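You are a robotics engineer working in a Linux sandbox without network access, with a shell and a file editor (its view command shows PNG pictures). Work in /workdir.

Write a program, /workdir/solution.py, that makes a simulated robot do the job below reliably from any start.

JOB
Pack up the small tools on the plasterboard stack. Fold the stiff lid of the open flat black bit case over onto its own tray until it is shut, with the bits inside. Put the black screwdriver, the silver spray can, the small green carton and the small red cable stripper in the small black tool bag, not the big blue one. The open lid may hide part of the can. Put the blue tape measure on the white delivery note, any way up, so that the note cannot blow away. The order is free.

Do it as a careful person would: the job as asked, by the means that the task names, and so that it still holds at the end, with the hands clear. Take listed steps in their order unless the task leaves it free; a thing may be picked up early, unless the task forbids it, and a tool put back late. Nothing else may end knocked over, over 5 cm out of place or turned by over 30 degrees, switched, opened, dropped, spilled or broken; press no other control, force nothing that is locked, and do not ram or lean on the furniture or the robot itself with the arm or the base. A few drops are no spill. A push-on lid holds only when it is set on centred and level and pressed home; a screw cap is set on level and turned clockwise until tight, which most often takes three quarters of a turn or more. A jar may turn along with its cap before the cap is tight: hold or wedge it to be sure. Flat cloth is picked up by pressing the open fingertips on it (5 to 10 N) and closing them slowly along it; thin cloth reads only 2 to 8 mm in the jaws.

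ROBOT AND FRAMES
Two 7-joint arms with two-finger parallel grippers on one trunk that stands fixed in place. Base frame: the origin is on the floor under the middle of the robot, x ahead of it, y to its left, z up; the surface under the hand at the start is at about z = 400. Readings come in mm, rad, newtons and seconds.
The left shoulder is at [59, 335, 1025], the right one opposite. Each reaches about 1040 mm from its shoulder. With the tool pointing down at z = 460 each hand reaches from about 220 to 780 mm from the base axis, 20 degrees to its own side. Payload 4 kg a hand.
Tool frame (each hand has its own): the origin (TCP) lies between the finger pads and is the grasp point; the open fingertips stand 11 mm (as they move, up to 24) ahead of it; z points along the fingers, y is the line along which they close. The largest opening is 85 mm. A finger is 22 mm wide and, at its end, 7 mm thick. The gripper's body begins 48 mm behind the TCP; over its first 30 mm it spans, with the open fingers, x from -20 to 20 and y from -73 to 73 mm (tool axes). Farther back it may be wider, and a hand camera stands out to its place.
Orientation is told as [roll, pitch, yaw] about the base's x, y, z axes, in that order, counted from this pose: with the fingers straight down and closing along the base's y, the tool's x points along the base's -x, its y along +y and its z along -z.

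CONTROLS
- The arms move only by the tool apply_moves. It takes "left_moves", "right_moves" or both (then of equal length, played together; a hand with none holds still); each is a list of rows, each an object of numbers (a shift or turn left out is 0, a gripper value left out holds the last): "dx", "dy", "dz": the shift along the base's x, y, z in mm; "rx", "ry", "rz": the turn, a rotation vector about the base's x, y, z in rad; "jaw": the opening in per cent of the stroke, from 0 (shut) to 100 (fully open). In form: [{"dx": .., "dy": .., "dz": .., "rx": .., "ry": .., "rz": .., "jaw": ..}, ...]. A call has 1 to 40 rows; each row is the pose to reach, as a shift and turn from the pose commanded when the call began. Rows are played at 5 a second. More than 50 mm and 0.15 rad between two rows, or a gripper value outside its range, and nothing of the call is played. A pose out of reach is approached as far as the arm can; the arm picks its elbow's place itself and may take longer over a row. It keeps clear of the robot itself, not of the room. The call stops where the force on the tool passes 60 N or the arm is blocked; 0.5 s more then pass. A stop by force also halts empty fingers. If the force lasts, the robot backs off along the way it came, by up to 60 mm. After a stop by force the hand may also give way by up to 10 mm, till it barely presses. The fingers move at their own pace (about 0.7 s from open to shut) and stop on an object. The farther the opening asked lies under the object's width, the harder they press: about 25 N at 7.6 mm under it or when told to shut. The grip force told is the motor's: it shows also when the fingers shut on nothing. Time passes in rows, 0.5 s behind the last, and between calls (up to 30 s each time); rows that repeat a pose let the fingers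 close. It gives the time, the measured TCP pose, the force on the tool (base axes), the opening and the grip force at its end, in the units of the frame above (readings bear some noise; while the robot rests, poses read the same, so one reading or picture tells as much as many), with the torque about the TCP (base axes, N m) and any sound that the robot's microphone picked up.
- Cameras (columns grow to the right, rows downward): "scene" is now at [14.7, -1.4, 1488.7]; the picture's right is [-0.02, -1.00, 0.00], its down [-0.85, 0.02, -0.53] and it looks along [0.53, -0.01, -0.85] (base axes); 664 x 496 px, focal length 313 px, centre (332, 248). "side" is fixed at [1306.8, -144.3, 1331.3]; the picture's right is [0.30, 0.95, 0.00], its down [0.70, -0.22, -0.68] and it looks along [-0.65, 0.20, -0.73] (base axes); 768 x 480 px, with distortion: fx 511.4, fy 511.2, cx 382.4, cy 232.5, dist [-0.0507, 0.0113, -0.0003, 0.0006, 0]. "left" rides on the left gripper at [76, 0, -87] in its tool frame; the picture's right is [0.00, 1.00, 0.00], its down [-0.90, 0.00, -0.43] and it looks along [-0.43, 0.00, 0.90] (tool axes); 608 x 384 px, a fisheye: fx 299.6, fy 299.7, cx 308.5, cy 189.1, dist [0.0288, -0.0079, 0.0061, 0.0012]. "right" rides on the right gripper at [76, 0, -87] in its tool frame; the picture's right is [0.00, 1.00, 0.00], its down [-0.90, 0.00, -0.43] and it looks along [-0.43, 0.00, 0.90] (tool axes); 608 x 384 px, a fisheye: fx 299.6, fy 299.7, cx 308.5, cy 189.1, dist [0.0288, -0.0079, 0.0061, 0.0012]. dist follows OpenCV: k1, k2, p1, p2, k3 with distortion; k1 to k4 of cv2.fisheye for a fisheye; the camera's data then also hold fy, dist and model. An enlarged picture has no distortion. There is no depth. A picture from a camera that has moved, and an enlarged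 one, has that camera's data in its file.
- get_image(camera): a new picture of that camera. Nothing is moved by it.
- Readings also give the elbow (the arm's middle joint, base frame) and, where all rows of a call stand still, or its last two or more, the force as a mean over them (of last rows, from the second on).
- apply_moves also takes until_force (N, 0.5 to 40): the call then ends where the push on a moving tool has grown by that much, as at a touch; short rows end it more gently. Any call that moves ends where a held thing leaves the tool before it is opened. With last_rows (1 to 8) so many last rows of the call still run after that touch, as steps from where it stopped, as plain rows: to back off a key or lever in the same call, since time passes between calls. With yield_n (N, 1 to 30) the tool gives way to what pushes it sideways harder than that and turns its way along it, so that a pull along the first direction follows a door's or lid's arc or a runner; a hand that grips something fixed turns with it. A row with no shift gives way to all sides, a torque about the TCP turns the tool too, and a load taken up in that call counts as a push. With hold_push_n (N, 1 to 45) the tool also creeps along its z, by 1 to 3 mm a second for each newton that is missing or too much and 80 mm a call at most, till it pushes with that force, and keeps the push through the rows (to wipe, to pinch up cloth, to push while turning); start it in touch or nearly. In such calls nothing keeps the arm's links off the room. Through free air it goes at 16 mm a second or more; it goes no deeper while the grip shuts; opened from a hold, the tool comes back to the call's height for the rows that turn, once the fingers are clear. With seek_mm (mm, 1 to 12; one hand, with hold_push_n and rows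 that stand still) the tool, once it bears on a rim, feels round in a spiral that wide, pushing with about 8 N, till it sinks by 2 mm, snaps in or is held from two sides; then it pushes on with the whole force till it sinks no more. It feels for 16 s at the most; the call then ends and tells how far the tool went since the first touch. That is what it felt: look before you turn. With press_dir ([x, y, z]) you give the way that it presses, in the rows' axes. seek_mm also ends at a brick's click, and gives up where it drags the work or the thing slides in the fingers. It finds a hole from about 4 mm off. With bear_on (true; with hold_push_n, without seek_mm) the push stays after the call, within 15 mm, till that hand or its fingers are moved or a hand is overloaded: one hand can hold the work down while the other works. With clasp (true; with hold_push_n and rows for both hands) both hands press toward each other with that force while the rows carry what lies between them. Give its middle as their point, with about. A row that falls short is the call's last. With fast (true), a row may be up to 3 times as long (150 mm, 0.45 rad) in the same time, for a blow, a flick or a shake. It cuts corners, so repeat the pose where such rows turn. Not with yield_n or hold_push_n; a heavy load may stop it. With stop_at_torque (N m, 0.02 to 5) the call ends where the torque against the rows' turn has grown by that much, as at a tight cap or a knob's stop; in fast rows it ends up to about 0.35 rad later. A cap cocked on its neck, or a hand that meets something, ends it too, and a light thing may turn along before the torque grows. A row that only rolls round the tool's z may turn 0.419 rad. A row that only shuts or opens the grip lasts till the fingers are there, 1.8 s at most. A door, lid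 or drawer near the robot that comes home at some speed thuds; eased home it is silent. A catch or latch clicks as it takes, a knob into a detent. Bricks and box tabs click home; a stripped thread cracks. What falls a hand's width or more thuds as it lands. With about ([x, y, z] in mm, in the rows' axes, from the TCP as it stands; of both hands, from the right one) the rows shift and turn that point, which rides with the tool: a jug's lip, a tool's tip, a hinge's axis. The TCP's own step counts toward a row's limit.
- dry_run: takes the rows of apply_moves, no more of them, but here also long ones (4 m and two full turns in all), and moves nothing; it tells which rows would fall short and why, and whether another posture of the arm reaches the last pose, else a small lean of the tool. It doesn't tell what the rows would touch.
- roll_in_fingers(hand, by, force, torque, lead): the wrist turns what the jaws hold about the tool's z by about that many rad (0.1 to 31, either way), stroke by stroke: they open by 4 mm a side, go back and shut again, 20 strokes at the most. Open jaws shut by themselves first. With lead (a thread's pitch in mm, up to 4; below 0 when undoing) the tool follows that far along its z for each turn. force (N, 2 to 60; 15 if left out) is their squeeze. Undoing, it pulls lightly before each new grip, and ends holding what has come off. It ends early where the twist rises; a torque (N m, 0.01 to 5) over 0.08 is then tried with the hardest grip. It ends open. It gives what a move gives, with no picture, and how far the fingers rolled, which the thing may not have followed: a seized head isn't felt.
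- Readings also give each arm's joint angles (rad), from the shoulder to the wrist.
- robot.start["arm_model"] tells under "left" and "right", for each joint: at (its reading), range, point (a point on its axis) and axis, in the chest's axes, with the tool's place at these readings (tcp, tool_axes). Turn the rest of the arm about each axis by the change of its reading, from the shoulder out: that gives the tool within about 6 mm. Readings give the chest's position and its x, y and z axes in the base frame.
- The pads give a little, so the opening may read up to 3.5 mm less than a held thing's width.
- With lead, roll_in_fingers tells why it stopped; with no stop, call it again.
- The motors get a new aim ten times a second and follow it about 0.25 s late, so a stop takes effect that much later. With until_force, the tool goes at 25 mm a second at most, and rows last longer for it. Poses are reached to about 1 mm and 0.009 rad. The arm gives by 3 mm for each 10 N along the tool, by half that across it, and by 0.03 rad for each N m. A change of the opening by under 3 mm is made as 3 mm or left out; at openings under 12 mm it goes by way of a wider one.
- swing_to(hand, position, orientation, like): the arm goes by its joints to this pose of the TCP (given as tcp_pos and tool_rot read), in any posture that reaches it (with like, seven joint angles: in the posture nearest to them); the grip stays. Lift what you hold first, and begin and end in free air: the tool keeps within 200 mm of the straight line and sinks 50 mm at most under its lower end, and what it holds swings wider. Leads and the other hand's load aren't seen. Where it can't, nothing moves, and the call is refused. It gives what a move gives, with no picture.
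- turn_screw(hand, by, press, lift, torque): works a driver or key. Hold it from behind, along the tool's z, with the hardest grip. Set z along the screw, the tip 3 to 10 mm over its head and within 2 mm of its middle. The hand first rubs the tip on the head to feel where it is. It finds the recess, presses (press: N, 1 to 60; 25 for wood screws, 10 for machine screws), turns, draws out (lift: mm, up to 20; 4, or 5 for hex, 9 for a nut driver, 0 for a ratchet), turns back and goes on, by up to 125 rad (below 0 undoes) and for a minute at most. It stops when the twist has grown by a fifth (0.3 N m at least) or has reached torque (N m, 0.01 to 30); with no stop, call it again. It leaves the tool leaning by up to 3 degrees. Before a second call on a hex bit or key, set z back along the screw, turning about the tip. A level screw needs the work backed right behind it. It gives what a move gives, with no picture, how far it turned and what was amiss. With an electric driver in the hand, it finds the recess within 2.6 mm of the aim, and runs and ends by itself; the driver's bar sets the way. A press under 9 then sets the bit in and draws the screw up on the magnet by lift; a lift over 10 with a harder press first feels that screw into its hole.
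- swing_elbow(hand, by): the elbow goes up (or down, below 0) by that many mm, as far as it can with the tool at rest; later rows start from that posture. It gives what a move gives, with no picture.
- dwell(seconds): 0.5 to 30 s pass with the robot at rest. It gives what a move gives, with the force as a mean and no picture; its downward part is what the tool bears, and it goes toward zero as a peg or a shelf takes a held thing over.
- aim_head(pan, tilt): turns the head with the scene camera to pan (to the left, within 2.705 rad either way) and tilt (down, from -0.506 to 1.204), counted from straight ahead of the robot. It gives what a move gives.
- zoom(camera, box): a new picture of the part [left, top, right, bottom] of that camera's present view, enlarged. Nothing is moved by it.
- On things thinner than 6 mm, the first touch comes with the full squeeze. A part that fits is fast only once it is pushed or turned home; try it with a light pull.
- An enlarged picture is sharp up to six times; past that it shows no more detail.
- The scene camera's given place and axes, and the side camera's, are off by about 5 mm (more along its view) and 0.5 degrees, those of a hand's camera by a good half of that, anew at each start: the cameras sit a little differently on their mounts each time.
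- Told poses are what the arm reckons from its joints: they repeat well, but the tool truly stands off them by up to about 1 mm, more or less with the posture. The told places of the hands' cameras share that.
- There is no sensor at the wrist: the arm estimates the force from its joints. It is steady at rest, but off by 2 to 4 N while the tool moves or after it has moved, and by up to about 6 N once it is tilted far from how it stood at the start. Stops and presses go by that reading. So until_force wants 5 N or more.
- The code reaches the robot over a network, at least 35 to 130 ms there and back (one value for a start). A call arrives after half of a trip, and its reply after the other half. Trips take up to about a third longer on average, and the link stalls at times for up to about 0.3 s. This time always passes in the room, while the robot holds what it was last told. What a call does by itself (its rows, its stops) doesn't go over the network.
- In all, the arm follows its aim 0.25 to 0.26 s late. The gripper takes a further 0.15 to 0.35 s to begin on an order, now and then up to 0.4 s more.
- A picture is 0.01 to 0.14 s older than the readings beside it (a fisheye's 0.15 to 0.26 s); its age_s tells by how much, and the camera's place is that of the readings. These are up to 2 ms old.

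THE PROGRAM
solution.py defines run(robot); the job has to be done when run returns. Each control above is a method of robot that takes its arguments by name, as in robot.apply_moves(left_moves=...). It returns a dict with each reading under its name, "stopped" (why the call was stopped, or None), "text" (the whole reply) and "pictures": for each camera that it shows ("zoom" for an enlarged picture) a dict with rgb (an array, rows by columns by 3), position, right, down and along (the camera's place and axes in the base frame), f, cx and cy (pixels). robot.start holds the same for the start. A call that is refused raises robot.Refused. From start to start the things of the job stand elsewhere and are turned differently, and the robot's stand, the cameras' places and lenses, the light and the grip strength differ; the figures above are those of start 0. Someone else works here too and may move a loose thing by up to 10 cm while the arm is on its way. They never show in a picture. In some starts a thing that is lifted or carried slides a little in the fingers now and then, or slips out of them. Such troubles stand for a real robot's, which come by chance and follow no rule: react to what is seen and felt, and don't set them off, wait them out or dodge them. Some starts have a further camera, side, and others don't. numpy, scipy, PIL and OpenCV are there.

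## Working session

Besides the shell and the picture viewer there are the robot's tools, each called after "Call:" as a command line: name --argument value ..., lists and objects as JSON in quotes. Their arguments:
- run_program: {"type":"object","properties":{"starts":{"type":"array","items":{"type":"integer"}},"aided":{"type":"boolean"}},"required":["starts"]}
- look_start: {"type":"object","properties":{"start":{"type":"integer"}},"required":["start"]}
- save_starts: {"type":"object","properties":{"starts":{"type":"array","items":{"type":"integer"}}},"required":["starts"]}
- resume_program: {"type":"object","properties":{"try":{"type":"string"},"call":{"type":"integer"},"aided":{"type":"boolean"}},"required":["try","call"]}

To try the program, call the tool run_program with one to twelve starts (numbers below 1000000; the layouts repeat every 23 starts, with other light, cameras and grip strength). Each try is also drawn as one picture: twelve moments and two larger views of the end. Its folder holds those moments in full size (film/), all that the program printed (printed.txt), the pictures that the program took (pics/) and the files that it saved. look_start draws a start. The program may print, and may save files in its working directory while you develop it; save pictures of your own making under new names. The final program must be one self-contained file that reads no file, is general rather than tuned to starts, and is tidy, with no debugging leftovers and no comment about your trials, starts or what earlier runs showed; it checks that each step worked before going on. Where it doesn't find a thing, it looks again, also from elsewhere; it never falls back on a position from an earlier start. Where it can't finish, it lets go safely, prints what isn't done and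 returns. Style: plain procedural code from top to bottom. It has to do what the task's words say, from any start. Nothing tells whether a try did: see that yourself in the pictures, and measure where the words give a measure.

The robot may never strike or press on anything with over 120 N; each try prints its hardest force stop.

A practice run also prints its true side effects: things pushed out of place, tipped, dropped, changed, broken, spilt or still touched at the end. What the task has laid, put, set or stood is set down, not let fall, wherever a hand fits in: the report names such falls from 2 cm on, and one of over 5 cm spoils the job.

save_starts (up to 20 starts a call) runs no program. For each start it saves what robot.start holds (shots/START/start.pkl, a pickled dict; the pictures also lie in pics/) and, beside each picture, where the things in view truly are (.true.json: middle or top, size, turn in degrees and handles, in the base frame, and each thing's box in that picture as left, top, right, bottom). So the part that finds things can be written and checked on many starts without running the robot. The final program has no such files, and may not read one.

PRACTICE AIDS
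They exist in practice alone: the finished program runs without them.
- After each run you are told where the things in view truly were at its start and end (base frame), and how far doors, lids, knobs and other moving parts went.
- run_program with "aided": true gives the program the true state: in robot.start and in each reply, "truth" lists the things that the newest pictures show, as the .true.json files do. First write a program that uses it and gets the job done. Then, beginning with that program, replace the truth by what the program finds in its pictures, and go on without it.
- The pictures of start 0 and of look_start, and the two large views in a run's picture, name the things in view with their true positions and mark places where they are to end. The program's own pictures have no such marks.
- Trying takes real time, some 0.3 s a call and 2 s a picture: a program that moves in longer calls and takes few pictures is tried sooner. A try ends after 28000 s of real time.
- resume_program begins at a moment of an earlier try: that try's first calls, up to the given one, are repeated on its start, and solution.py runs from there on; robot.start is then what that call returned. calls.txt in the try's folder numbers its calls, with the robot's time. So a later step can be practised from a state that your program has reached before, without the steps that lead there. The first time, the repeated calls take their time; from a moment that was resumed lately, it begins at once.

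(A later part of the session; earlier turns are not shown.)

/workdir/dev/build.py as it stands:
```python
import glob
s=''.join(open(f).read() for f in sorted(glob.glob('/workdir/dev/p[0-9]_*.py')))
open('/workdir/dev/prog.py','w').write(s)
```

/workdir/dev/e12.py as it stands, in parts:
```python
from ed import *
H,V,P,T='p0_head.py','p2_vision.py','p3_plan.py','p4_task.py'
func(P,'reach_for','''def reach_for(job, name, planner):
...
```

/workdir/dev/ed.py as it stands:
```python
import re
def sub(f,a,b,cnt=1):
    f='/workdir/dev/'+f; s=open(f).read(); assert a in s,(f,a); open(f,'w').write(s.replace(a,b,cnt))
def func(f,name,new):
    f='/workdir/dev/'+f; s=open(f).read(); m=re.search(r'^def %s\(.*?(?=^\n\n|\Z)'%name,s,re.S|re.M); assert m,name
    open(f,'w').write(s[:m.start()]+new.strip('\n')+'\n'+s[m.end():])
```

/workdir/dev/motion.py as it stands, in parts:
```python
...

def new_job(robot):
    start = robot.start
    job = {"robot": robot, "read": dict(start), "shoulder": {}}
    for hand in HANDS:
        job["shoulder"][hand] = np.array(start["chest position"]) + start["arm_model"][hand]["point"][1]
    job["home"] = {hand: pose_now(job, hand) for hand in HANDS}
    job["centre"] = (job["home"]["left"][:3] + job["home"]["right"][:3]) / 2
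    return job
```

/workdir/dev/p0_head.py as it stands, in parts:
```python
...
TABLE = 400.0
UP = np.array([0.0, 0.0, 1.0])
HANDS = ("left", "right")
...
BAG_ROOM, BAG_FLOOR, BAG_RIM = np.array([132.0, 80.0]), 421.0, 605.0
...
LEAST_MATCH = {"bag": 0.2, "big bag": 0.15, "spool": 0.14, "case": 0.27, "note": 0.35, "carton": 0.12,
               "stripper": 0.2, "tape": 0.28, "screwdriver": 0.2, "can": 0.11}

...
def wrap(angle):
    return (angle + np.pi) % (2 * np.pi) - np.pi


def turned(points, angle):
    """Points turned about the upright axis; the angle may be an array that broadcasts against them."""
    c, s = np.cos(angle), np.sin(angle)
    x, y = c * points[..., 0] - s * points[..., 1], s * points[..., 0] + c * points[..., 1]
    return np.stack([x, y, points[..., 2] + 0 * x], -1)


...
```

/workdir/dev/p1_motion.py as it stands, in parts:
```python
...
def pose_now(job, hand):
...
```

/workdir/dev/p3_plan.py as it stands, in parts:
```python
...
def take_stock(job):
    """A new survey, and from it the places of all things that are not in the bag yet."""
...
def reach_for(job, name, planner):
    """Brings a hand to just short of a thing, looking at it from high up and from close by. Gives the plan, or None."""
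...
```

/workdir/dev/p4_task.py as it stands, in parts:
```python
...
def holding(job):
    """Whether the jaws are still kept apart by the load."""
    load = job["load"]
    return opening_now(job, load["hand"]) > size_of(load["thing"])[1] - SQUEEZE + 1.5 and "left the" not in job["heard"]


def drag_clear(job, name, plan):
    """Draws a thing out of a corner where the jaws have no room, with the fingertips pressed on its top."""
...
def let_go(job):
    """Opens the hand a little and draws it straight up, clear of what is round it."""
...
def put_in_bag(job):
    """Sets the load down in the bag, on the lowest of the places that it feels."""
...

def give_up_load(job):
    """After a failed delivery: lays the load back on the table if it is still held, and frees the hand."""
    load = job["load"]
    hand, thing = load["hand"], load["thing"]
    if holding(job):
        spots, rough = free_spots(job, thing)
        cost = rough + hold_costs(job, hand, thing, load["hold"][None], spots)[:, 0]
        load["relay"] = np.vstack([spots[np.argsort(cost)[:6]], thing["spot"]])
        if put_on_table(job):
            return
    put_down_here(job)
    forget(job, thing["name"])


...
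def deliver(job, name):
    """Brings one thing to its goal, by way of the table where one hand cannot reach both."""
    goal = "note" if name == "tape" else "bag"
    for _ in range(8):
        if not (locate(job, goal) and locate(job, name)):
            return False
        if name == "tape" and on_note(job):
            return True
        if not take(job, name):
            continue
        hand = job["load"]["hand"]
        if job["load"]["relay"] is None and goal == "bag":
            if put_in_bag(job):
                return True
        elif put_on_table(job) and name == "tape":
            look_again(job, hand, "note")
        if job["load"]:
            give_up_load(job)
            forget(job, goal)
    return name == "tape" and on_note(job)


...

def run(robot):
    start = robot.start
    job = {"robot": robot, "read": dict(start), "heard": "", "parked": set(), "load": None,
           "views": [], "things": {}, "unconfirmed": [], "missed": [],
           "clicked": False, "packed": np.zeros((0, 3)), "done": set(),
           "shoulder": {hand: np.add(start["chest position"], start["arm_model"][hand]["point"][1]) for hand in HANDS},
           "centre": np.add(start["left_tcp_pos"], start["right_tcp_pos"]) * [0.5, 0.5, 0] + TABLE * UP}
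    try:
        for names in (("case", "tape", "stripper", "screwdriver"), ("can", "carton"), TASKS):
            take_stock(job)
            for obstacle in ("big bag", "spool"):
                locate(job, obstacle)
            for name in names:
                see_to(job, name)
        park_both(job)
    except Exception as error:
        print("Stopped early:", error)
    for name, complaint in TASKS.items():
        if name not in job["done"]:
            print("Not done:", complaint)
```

View /workdir/view/a.png

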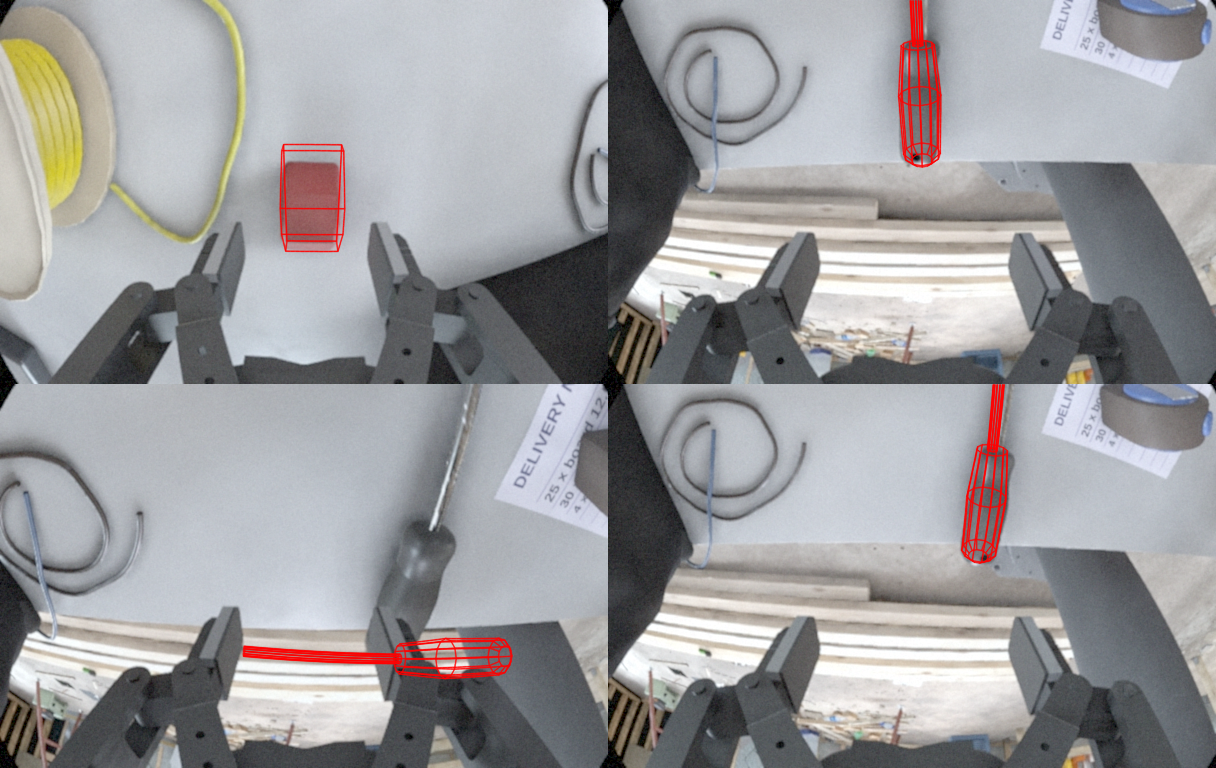

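```bash
cd /workdir/dev; cat > e13.py <<'E'
from ed import *
H,V,P,T='p0_head.py','p2_vision.py','p3_plan.py','p4_task.py'
sub(H,'"can": 0.11}','"can": 0.1}')
sub(T,'''def give_up_load(job):''','''def over_bag(job, hand):
    bag = job["things"]["bag"]["spot"]
    return (np.abs(turned(pose_now(job, hand)[:3] - bag * [1, 1, 0], -bag[2])[:2]) < BAG_ROOM - 15).all()


def give_up_load(job):''')
sub(T,'''            if put_in_bag(job):
                return True
''','''            if put_in_bag(job):
                return True
            if over_bag(job, hand) and not holding(job):
                print("The", name, "slipped from the fingers into the bag.")
                let_go(job)
                return True
''')
sub(T,'''def run(robot):
    start = robot.start
    job = {"robot": robot, "read": dict(start), "heard": "", "parked": set(), "load": None,
           "views": [], "things": {}, "unconfirmed": [], "missed": [],
           "clicked": False, "packed": np.zeros((0, 3)), "done": set(),
           "shoulder": {hand: np.add(start["chest position"], start["arm_model"][hand]["point"][1]) for hand in HANDS},
           "centre": np.add(start["left_tcp_pos"], start["right_tcp_pos"]) * [0.5, 0.5, 0] + TABLE * UP}
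''','''def new_job(robot):
    """What the program knows: the last readings, what it has seen, what it holds and what it has done."""
    start = robot.start
    return {"robot": robot, "read": dict(start), "heard": "", "parked": set(), "load": None,
            "views": [], "things": {}, "unconfirmed": [], "missed": [],
            "clicked": False, "packed": np.zeros((0, 3)), "done": set(),
            "shoulder": {hand: np.add(start["chest position"], start["arm_model"][hand]["point"][1]) for hand in HANDS},
            "centre": np.add(start["left_tcp_pos"], start["right_tcp_pos"]) * [0.5, 0.5, 0] + TABLE * UP}


def run(robot):
    job = new_job(robot)
''')
E
python3 e13.py; python3 build.py; cat > ../solution.py <<'E'
import sys; sys.path.insert(0,'/workdir/dev')
import wrap, prog
def entry(robot):
    job=prog.new_job(robot); prog.take_stock(job)
    for name in ('stripper','tape','carton','screwdriver'):
        plan=prog.reach_for(job,name,prog.choose_drag)
        if plan: prog.drag_clear(job,name,plan)
def run(robot): wrap.run(robot,entry=entry)
E
```

```text
(no output)
```

Call:
run_program --starts '[13,3]' --aided true

```text
start 13: the program ran to its end; ended at 138 s after 69 calls; force stops 0; side effects: none; picture: runs/016_start13/film.png
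truly, at the start (base frame, mm): bit case lid middle [679.0, -213.0, 468.0], turned to 100.0 degrees (shut 0.0, open 110.0); flat screwdriver middle [508.0, 94.0, 415.0], turned -144.0 degrees; small tool bag top [819.0, 322.0, 421.0], turned -39.0 degrees; silicone spray can middle [843.0, -230.0, 426.0], turned -81.0 degrees; cable stripper middle [740.0, 121.0, 413.0], turned -46.0 degrees; panel pins box middle [438.0, -316.0, 420.0], turned 54.0 degrees; tape measure middle [700.0, -370.0, 433.0], turned -136.0 degrees; delivery note middle [474.0, -78.0, 400.0], its own corners [[383.0, -84.0, 400.0], [450.0, -165.0, 400.0], [564.0, -71.0, 400.0], [498.0, 10.0, 400.0]], 100% lying open; coiled wire offcut middle [660.0, 223.0, 402.0]; sheath scrap middle [677.0, 30.0, 403.0], turned -25.0 degrees; blue wire offcut middle [648.0, 290.0, 409.0]
truly, at the end (base frame, mm): bit case lid middle [679.0, -213.0, 468.0], turned to 100.0 degrees (shut 0.0, open 110.0); flat screwdriver middle [507.0, 93.0, 415.0], turned -144.0 degrees; small tool bag top [819.0, 322.0, 421.0], turned -39.0 degrees; silicone spray can middle [843.0, -230.0, 426.0], turned -81.0 degrees; cable stripper middle [666.0, 90.0, 413.0], turned -46.0 degrees; panel pins box middle [409.0, -246.0, 420.0], turned 55.0 degrees; tape measure middle [628.0, -370.0, 433.0], turned -137.0 degrees; delivery note middle [474.0, -78.0, 400.0], its own corners [[383.0, -84.0, 400.0], [450.0, -165.0, 400.0], [564.0, -71.0, 400.0], [498.0, 10.0, 400.0]], 100% lying open; sheath scrap middle [677.0, 30.0, 403.0], turned -25.0 degrees; tape scrap middle [677.0, -50.0, 407.0], turned -45.0 degrees; driver bit middle [612.0, -155.0, 407.0], turned -62.0 degrees; driver bit middle [670.0, -118.0, 407.0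], turned -62.0 degrees; driver bit middle [657.0, -134.0, 407.0], turned -57.0 degrees; coiled wire offcut middle [660.0, 223.0, 402.0]; driver bit middle [640.0, -151.0, 407.0], turned -52.0 degrees; driver bit middle [599.0, -171.0, 407.0], turned -57.0 degrees
truly, parts that move: bit case lid turns from 0 (shut) to 110 (open) degrees: 100 at the start, 100 to 100 on the way, 100 at the end

start 3: the program ran to its end; ended at 149 s after 76 calls; force stops 0; side effects: none; picture: runs/016_start3/film.png
truly, at the start (base frame, mm): bit case lid middle [714.0, -178.0, 468.0], turned to 100.0 degrees (shut 0.0, open 110.0); flat screwdriver middle [601.0, 106.0, 415.0], turned -45.0 degrees; small tool bag top [854.0, 357.0, 421.0], turned -39.0 degrees; silicone spray can middle [879.0, -194.0, 426.0], turned -81.0 degrees; cable stripper middle [768.0, 139.0, 413.0], turned 13.0 degrees; panel pins box middle [349.0, -208.0, 420.0], turned 166.0 degrees; tape measure middle [651.0, -337.0, 433.0], turned -82.0 degrees; delivery note middle [509.0, -42.0, 400.0], its own corners [[419.0, -49.0, 400.0], [485.0, -130.0, 400.0], [600.0, -36.0, 400.0], [533.0, 45.0, 400.0]], 100% lying open
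truly, at the end (base frame, mm): bit case lid middle [714.0, -178.0, 468.0], turned to 100.0 degrees (shut 0.0, open 110.0); flat screwdriver middle [597.0, 102.0, 415.0], turned -45.0 degrees; small tool bag top [854.0, 357.0, 421.0], turned -39.0 degrees; silicone spray can middle [879.0, -194.0, 426.0], turned -81.0 degrees; cable stripper middle [770.0, 138.0, 413.0], turned 13.0 degrees; panel pins box middle [378.0, -137.0, 420.0], turned 166.0 degrees; tape measure middle [589.0, -365.0, 433.0], turned -83.0 degrees; delivery note middle [509.0, -42.0, 400.0], its own corners [[419.0, -49.0, 400.0], [485.0, -130.0, 400.0], [600.0, -36.0, 400.0], [533.0, 45.0, 400.0]], 100% lying open; sheath scrap middle [712.0, 65.0, 403.0], turned -25.0 degrees; tape scrap middle [713.0, -15.0, 407.0], turned -45.0 degrees; driver bit middle [648.0, -120.0, 407.0], turned -62.0 degrees; driver bit middle [634.0, -136.0, 407.0], turned -57.0 degrees; driver bit middle [705.0, -82.0, 407.0], turned -62.0 degrees; coiled wire offcut middle [696.0, 258.0, 402.0]; driver bit middle [692.0, -98.0, 407.0], turned -57.0 degrees; driver bit middle [676.0, -116.0, 407.0], turned -52.0 degrees
truly, parts that move: bit case lid turns from 0 (shut) to 110 (open) degrees: 100 at the start, 100 to 100 on the way, 100 at the end
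```

```bash
cd /workdir; ls; wc dev/*.py
```

```text
dev
pics
runs
shots
solution.py
start0
view
ctx3: map_board fixed with warmth (e6.py). pe.py name = print all errors of last ev. can tuning in k1.py (cached views)
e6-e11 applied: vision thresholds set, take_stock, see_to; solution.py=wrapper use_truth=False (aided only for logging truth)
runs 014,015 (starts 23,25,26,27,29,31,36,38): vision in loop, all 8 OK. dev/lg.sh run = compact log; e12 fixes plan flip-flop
    78    239   4681 dev/base.py
     3      8    135 dev/build.py
    10     42    506 dev/c1.py
    11     45    658 dev/c10.py
    11     33    422 dev/c2.py
    13     32    671 dev/c3.py
     8     39    570 dev/c4.py
    14     60    711 dev/c5.py
    13     30    586 dev/c6.py
    14     59   1049 dev/c7.py
    15     57    941 dev/c8.py
    14     42    671 dev/c9.py
    22     86   1535 dev/carve.py
    18     76   1130 dev/data.py
   289   1697  14925 dev/e1.py
    18    157   1042 dev/e10.py
   158    921   7907 dev/e11.py
    40    215   1914 dev/e12.py
    38    188   1863 dev/e13.py
   226   1205  10412 dev/e2.py
    13    131   1231 dev/e3.py
    26    115   1151 dev/e4.py
   142    954   7855 dev/e5.py
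    18    135   1278 dev/e6.py
    54    531   3695 dev/e7.py
    67    590   4409 dev/e8.py
    24    188   1307 dev/e9.py
     6     20    342 dev/ed.py
    59    303   3756 dev/ev.py
    12     68    797 dev/fe.py
    34    138   1876 dev/fit.py
    26    108   1566 dev/fit2.py
    16     84   1127 dev/k0.py
    52    282   3345 dev/k1.py
    16     63    979 dev/k2.py
    12     35    540 dev/k3.py
    16     87   1220 dev/k4.py
    10     51    475 dev/k5.py
   135    706   5455 dev/motion.py
    21    112   1846 dev/offplan.py
    17     58   1003 dev/ov.py
   133    924   6035 dev/p0_head.py
   230   1297  10043 dev/p1_motion.py
   294   2156  16669 dev/p2_vision.py
   373   2256  18052 dev/p3_plan.py
   281   1358  11641 dev/p4_task.py
     7     29    368 dev/pe.py
  1311   7991  62440 dev/prog.py
    17     68    912 dev/sheet.py
    15     44    733 dev/t1.py
    23     89   1473 dev/truthy.py
    19     60   1218 dev/v1.py
    30     83   1820 dev/v2.py
    13     28    626 dev/v3.py
    12     34    857 dev/v4.py
    11     28    754 dev/v5.py
    60    245   3891 dev/wrap.py
  4618  26680 235114 total
```

```bash
cd /workdir/dev; python3 build.py; cat p0_head.py p1_motion.py
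```

```text
"""Packs up the small tools on the plasterboard stack.

Things are found by fitting their known shapes to the pictures, each hold is planned together with the
place where the thing is to be set down, and each step is checked by sight, grip width or touch.
Lengths are in mm and angles in rad, in the base frame.
"""
import itertools

import cv2
import numpy as np
from scipy.spatial.transform import Rotation

TABLE = 400.0
UP = np.array([0.0, 0.0, 1.0])
HANDS = ("left", "right")
MAP_CELLS = np.stack(np.meshgrid(np.arange(-200, 1500, 5), np.arange(-1300, 1300, 5), TABLE), -1)[:, :, 0]

WRIST, UPPER_ARM, FOREARM = 309.5, 420.9, 314.4
MAX_STRETCH, MIN_STRETCH = 728.0, 300.0
SQUEEZE = 10.0

BAG_ROOM, BAG_FLOOR, BAG_RIM = np.array([132.0, 80.0]), 421.0, 605.0
HINGE_BACK, HINGE_HEIGHT, LID_LENGTH, LID_THICKNESS = 57.0, 11.0, 117.0, 11.0


# ---------------------------------------------------------------- shapes
# A shape is a list of convex parts, each an array of corners; x runs along the thing and z up from the table.

def slab(half_width, *sections):
    """A part with flat sides, from (x, bottom, top) sections."""
    return np.array([[x, y, z] for x, *levels in sections for z in levels for y in (-half_width, half_width)], float)


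def block(length, width, height):
    return slab(width / 2, (-length / 2, 0, height), (length / 2, 0, height))


def rod(height, *sections):
    """A round part that lies along x, from (x, radius) sections."""
    angles = np.arange(12) * np.pi / 6
    return np.array([[x, r * np.cos(a), height + r * np.sin(a)] for x, r in sections for a in angles])


def disc(radius, bottom, top):
    angles = np.arange(20) * np.pi / 10
    return np.array([[radius * np.cos(a), radius * np.sin(a), z] for z in (bottom, top) for a in angles])


def bit_case(degrees):
    """The tray, with its front toward +x, and the lid opened by so much."""
    lid = slab(70, (2, 0, LID_THICKNESS), (LID_LENGTH, 0, LID_THICKNESS))
    lid = Rotation.from_euler("y", -degrees, degrees=True).apply(lid) + [-HINGE_BACK, 0, HINGE_HEIGHT]
    return [block(110, 140, HINGE_HEIGHT), lid]


def mirrored(*corners):
    """A part from the corners of one of its four like quarters."""
    return np.vstack([np.multiply(corners, [x, y, 1.0]) for x in (-1, 1) for y in (-1, 1)])


LID_ANGLES = (100, 112, 86, 65, 42, 20, 0)

# Each thing has one shape for each way in which it can rest.
SHAPES = {
    "carton": [[block(70, 50, 40)], [block(70, 40, 50)], [block(50, 40, 70)]],
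    "stripper": [[slab(14.5, (-29, 0, 10), (-7, 0, 26), (7, 0, 26), (29, 0, 10))]],
    "screwdriver": [[rod(15.5, (-107, 9), (-100, 15.5), (-45, 15.5), (-6, 11)), rod(15.5, (-6, 3.5), (105, 3.5))]],
    "can": [[rod(26, (-67, 26), (41, 26), (50, 21), (55, 11)), rod(26, (55, 11), (68, 11))]],
    "tape": [[slab(15.5, (-34, 5, 42), (-24, 0, 58), (-9, 0, 66), (9, 0, 66), (24, 0, 58), (34, 5, 42))],
             [block(72, 66, 32)]],
    "note": [[block(148, 105, 1)]],
    "case": [bit_case(degrees) for degrees in LID_ANGLES],
    "bag": [[block(300, 200, 100), block(200, 184, 170),
             slab(92, (100, 0, 170), (150, 0, 197)), slab(92, (-100, 0, 170), (-150, 0, 197))]],
    "big bag": [[mirrored((240, 165, 0), (278, 100, 0), (220, 186, 85), (277, 130, 128), (150, 150, 215), (250, 118, 255))]],
    "spool": [[disc(85, 68, 73), disc(85, 0, 5)]],
}

# The room that the bags take up, with handles, pockets and contents: (half length, half width, corner radius, height).
BULK = {"bag": [(154, 102, 15, 205), (65, 155, 40, 175)],
        "big bag": [(265, 155, 30, 250), (250, 178, 15, 107), (120, 200, 45, 200), (240, 115, 0, 330)]}

# How each thing is searched for round a patch of its colour: the step, the steps along and across it, and the yaws.
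HALF_TURN, FULL_TURN = np.arange(12) * np.pi / 12, np.arange(24) * np.pi / 12
SEARCH = {"bag": (12, 4, 4, HALF_TURN), "big bag": (20, 5, 5, HALF_TURN), "spool": (8, 3, 3, [0]),
          "case": (10, 4, 4, FULL_TURN[::2]), "note": (10, 3, 3, HALF_TURN), "carton": (6, 2, 2, HALF_TURN),
          "stripper": (5, 2, 2, HALF_TURN), "tape": (6, 2, 2, HALF_TURN), "screwdriver": (6, 4, 2, FULL_TURN),
          "can": (6, 10, 3, FULL_TURN)}
LEAST_MATCH = {"bag": 0.2, "big bag": 0.15, "spool": 0.14, "case": 0.27, "note": 0.35, "carton": 0.12,
               "stripper": 0.2, "tape": 0.28, "screwdriver": 0.2, "can": 0.1}

# Where along a thing the pads may take it, the best place first.
HOLD_PLACES = {"carton": (0, -15, 15), "stripper": (0, -8, 8), "screwdriver": (-52, -40, -66),
               "can": (-8, 12, -30, 25), "tape": (0,)}
# The two bulky things get an end of the bag each: how far beyond its middle they are to lie.
BAG_ENDS = {"can": -58, "carton": 58}
PITCHES, LEANS = np.radians([-20, -10, 0, 8, 15, 21, 27, 33, 39]), np.radians([0, -10, 10, -20, 20])

TO_PACK = ("stripper", "screwdriver", "can", "carton")
TASKS = {"case": "the bit case is not shut", "tape": "the tape measure is not on the delivery note",
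         "screwdriver": "the screwdriver is not in the bag", "stripper": "the cable stripper is not in the bag",
         "carton": "the green carton is not in the bag", "can": "the spray can is not in the bag"}


def unit(angle):
    return np.array([np.cos(angle), np.sin(angle), 0.0])


def wrap(angle):
    return (angle + np.pi) % (2 * np.pi) - np.pi


def turned(points, angle):
    """Points turned about the upright axis; the angle may be an array that broadcasts against them."""
    c, s = np.cos(angle), np.sin(angle)
    x, y = c * points[..., 0] - s * points[..., 1], s * points[..., 0] + c * points[..., 1]
    return np.stack([x, y, points[..., 2] + 0 * x], -1)


def placed(points, spot):
    """Points of a shape that stands on the table at spot = [x, y, yaw]."""
    spot = np.asarray(spot, float)
    return turned(np.asarray(points, float), spot[..., 2]) + spot * [1, 1, 0] + TABLE * UP


def shape_of(thing):
    return SHAPES[thing["name"]][thing["rest"]]


def size_of(thing):
    return np.ptp(np.vstack(shape_of(thing)), axis=0)


# ---------------------------------------------------------------- poses and reach
# A pose is [x, y, z, heading, pitch, roll]. The heading is the side on which the hand's camera sits,
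# the pitch swings the fingers toward that side, and the roll turns the hand about that direction.

def axes_of(poses):
    angles = np.asarray(poses, float)[..., [3, 5, 4]] * [1, 1, -1]
    turn = Rotation.from_euler("ZXY", angles.reshape(-1, 3)).as_matrix()
    return turn.reshape(angles.shape + (3,)) * [1, -1, -1]


def shifted(pose, by):
    return pose + np.r_[by, 0, 0, 0]


def bearing(job, hand, poses):
    """The direction from the shoulder; at this heading the last joint stands in the middle of its range."""
    offset = poses[..., :3] - job["shoulder"][hand]
    return np.arctan2(offset[..., 1], offset[..., 0])


def pose_now(job, hand):
    place = np.array(job["read"][hand + "_tcp_pos"])
    turn = Rotation.from_euler("xyz", job["read"][hand + "_tool_rot"]).as_matrix() * [-1, -1, 1]
    heading, roll, pitch = Rotation.from_matrix(turn).as_euler("ZXY")
    joints = job["read"][hand + "_joint angles"]
    twist = joints[6] + joints[4] * np.cos(joints[5])
    near = bearing(job, hand, place) + (-twist if hand == "left" else twist)
    return np.r_[place, near + wrap(heading - near), -pitch, roll]


def opening_now(job, hand):
    return job["read"][hand + "_gripper_width"]


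def unwound(job, hand, poses):
    poses = np.array(poses, float)
    middle = bearing(job, hand, poses)
    poses[..., 3] = middle + wrap(poses[..., 3] - middle)
    return poses


def strain(job, hand, poses):
    """How awkward poses are for an arm; infinite where they are out of its reach."""
    fingers = axes_of(poses)[..., 2]
    arm = poses[..., :3] - WRIST * fingers - job["shoulder"][hand]
    stretch = np.linalg.norm(arm, axis=-1)
    bend = np.arccos(np.clip((arm * fingers).sum(-1) / stretch, -1, 1))
    straight = np.arccos(np.clip((stretch ** 2 + FOREARM ** 2 - UPPER_ARM ** 2) / (2 * stretch * FOREARM), -1, 1))
    twist = np.abs(wrap(poses[..., 3] - bearing(job, hand, poses)))
    across = np.arctan2(arm[..., 1], arm[..., 0]) * (-1 if hand == "left" else 1)
    cost = (np.maximum(stretch - 705, 0) ** 2 / 500 + 2 * np.maximum(straight + 0.15 - bend, 0)
            + 3 * np.maximum(twist - 2.3, 0) + 50 * np.maximum(across - 1.17, 0))
    return np.where((stretch > MAX_STRETCH) | (stretch < MIN_STRETCH), np.inf, cost)


def effort(job, hand, poses):
    """A small price on changing hands and on turning the wrist, so that a plan once begun is kept."""
    return np.abs(poses[..., 3:] - pose_now(job, hand)[3:]) @ [0.1, 0.3, 0.3] + 0.5 * (hand in job["parked"])


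# ---------------------------------------------------------------- room for the hand
# The hand and its load are balls [x, y, z, radius]; what stands on the table is upright prisms
# [x, y, yaw, half length, half width, corner radius, top].

def tip_length(opening):
    return 24 - 13 * (opening / 85) ** 2.3


def hand_balls(opening):
    tip, half = tip_length(opening), opening / 2
    knuckle, elbow = np.array([half + 22, tip - 49]), np.array([55 + 0.095 * opening, -64 - 0.27 * opening])
    balls = []
    for x, y in itertools.product((-1, 1), repeat=2):
        balls += [[5 * x, y * (half + 6), tip - back, 7] for back in (6, 18, 30)]
        balls += [[10 * x, y * side, z, 8.5] for side, z in np.linspace(knuckle, elbow - [1, 0], 4)]
        balls += [[-42, 8 * y, -102 + 10 * x, 13]]
    balls += [[0, 0, -68, 20], [0, -24, -80, 20], [0, 24, -80, 20], [81, 0, -99, 22], [55, 0, -114, 9]]
    balls += [[60, y, -152, 17] for y in (-30, 0, 30)]
    balls += [[0, 0, z, 39] for z in range(-125, -290, -25)] + [[0, 0, -WRIST, 60]]
    return np.array(balls, float)


def shape_balls(thing):
    balls = []
    for part in shape_of(thing):
        low, high = part.min(0), part.max(0)
        radius = min(9, (high - low).min() / 2)
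        xs = np.linspace(low[0] + radius, high[0] - radius, int((high - low)[0] / 22) + 2)
        ys, zs = ((low[i] + radius, high[i] - radius) for i in (1, 2))
        balls += [[x, y, z, radius] for x, y, z in itertools.product(xs, ys, zs)]
    return np.unique(balls, axis=0)


def prisms(job, without=None):
    rows = []
    for name, thing in job["things"].items():
        if name in BULK:
            rows += [[*thing["spot"], *outline, TABLE + height] for *outline, height in BULK[name]]
        elif name not in (without, "note"):
            for part in shape_of(thing):
                low, high = part.min(0), part.max(0)
                middle, half = placed((low + high) / 2, thing["spot"]), (high - low) / 2
                rows.append([*middle[:2], thing["spot"][2], *half[:2], half[0] * (name == "spool"), TABLE + high[2]])
    return np.array(rows)


def balls_at(poses, balls):
    return poses[..., None, :3] + balls[:, :3] @ np.swapaxes(axes_of(poses), -1, -2)


def beside(points, prism):
    """The distance from a prism in plan view, below zero inside it."""
    local = np.abs(turned(points - [prism[0], prism[1], 0], -prism[2])[..., :2]) - prism[3:5] + prism[5]
    return np.linalg.norm(np.maximum(local, 0), axis=-1) + np.minimum(local.max(-1), 0) - prism[5]


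def clearance(points, radii, obstacles):
    gap = np.full(points.shape[:-2], np.inf)
    for prism in obstacles:
        side, above = beside(points, prism), points[..., 2] - prism[6]
        distance = np.hypot(np.maximum(side, 0), np.maximum(above, 0)) + np.minimum(np.maximum(side, above), 0)
        gap = np.minimum(gap, (distance - radii).min(-1))
    return gap


def rise_needed(poses, balls, obstacles, margin):
    points = balls_at(poses, balls)
    level = np.full(points.shape[:-1], TABLE)
    for prism in obstacles:
        level = np.where(beside(points, prism) < balls[:, 3] + 25, np.maximum(level, prism[6]), level)
    return np.maximum((level + margin + balls[:, 3] - points[..., 2]).max(-1), 0)


# ---------------------------------------------------------------- moving

def line_through(poses, step=45.0):
    """Poses at most one row apart, along straight legs."""
    path = []
    for a, b in zip(poses[:-1], poses[1:]):
        rows = max(np.linalg.norm(b[:3] - a[:3]) / step, np.linalg.norm(b[3:] - a[3:]) / min(0.12, step / 120))
        path += list(np.linspace(a, b, int(rows) + 2)[1:])


def route(job, hand, start, goal, balls, margin):
    """A way that stays in reach and rises over whatever lies between its ends."""
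    way = np.vstack([start, line_through([start, goal], 35)])
    arm = way[:, :3] - WRIST * axes_of(way)[..., 2] - job["shoulder"][hand]
    out = np.hypot(arm[:, 0], arm[:, 1])
    allowed = np.clip(out, 250, np.sqrt(np.maximum(MAX_STRETCH ** 2 - arm[:, 2] ** 2, 250 ** 2)))
    way[1:, :2] += (arm[:, :2] * (allowed / out - 1)[:, None])[1:]
    needed = way[:, 2] + rise_needed(way, balls, prisms(job), margin)
    rows_apart = np.abs(np.subtract.outer(np.arange(len(way)), np.arange(len(way))))
    way[:, 2] = (needed - 28 * np.maximum(rows_apart - 1, 0)).max(1)
    return line_through([start, *way])


def rows_for(job, hand, path, opening=None):
    now = pose_now(job, hand)
    turns = Rotation.from_matrix(axes_of(path) @ axes_of(now).T).as_rotvec()
    jaw = {} if opening is None else {"jaw": float(np.clip(opening / 0.85, 0, 100))}
    return {hand + "_moves": [dict(zip(("dx", "dy", "dz", "rx", "ry", "rz"), map(float, row)), **jaw)
                              for row in np.c_[path[:, :3] - now[:3], turns]]}


def in_reach(job, hand, path):
    chosen = np.unique(np.linspace(0, len(path) - 1, min(40, len(path) // 2 + 2)).round().astype(int))
    try:
        return "short" not in job["robot"].dry_run(**rows_for(job, hand, path[chosen]))["text"]
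    except job["robot"].Refused:
        return False


def play(job, hand, path, opening=None, **options):
    """Runs a path, and tells whether the hand came to its end without a stop."""
    job["parked"].discard(hand)
    path = line_through([pose_now(job, hand), *path], 49)
    for first in range(0, len(path), 39):
        part = path[first:first + 39]
        reply = job["robot"].apply_moves(**rows_for(job, hand, np.vstack([part, part[-1]]), opening), **options)
        job["read"].update(reply)
        job["heard"] += reply["text"]
        if reply["stopped"] or np.linalg.norm(reply[hand + "_tcp_pos"] - part[-1, :3]) > 12:
            return False
    return True


def move(job, hand, *poses, step=45.0, **options):
    return play(job, hand, line_through([pose_now(job, hand), *poses], step), **options)


def set_jaws(job, hand, opening):
    rows = rows_for(job, hand, pose_now(job, hand)[None], opening)
    job["read"].update(job["robot"].apply_moves(**rows))


def empty_route(job, hand, goal):
    return route(job, hand, pose_now(job, hand), goal, hand_balls(85), 50)


def park(job, hand):
    """Takes an empty hand up and to the side, with the elbow up and the wrist unwound."""
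    if hand in job["parked"]:
        return
    side = 1 if hand == "left" else -1
    goal = np.array([300, 600 * side, 950, 0.85 * side, 0, 0])
    now = pose_now(job, hand)
    high = shifted(now, max(0, 720 - now[2]) * UP)
    way = np.vstack([line_through([now, high]), route(job, hand, high, goal, hand_balls(85), 50)])
    arrived = play(job, hand, way)
    joints = np.array(job["read"][hand + "_joint angles"])
    if pose_now(job, hand)[2] > 700 and (not arrived or abs(joints[4]) > 1 or abs(joints[6]) > 1 or joints[5] < 0):
        turn = Rotation.from_matrix(axes_of(goal) * [-1, 1, -1]).as_euler("xyz")
        try:
            job["read"].update(job["robot"].swing_to(hand=hand, position=goal[:3].tolist(), orientation=turn.tolist(),
                                                     like=[-0.85, 0.25, 0, 1.92, 0, 0.98, 0]))
        except job["robot"].Refused:
            return
    job["parked"].add(hand)


def park_both(job):
    for hand in HANDS:
        park(job, hand)


def make_room_for(job, hand):
    park(job, HANDS[1 - HANDS.index(hand)])
```

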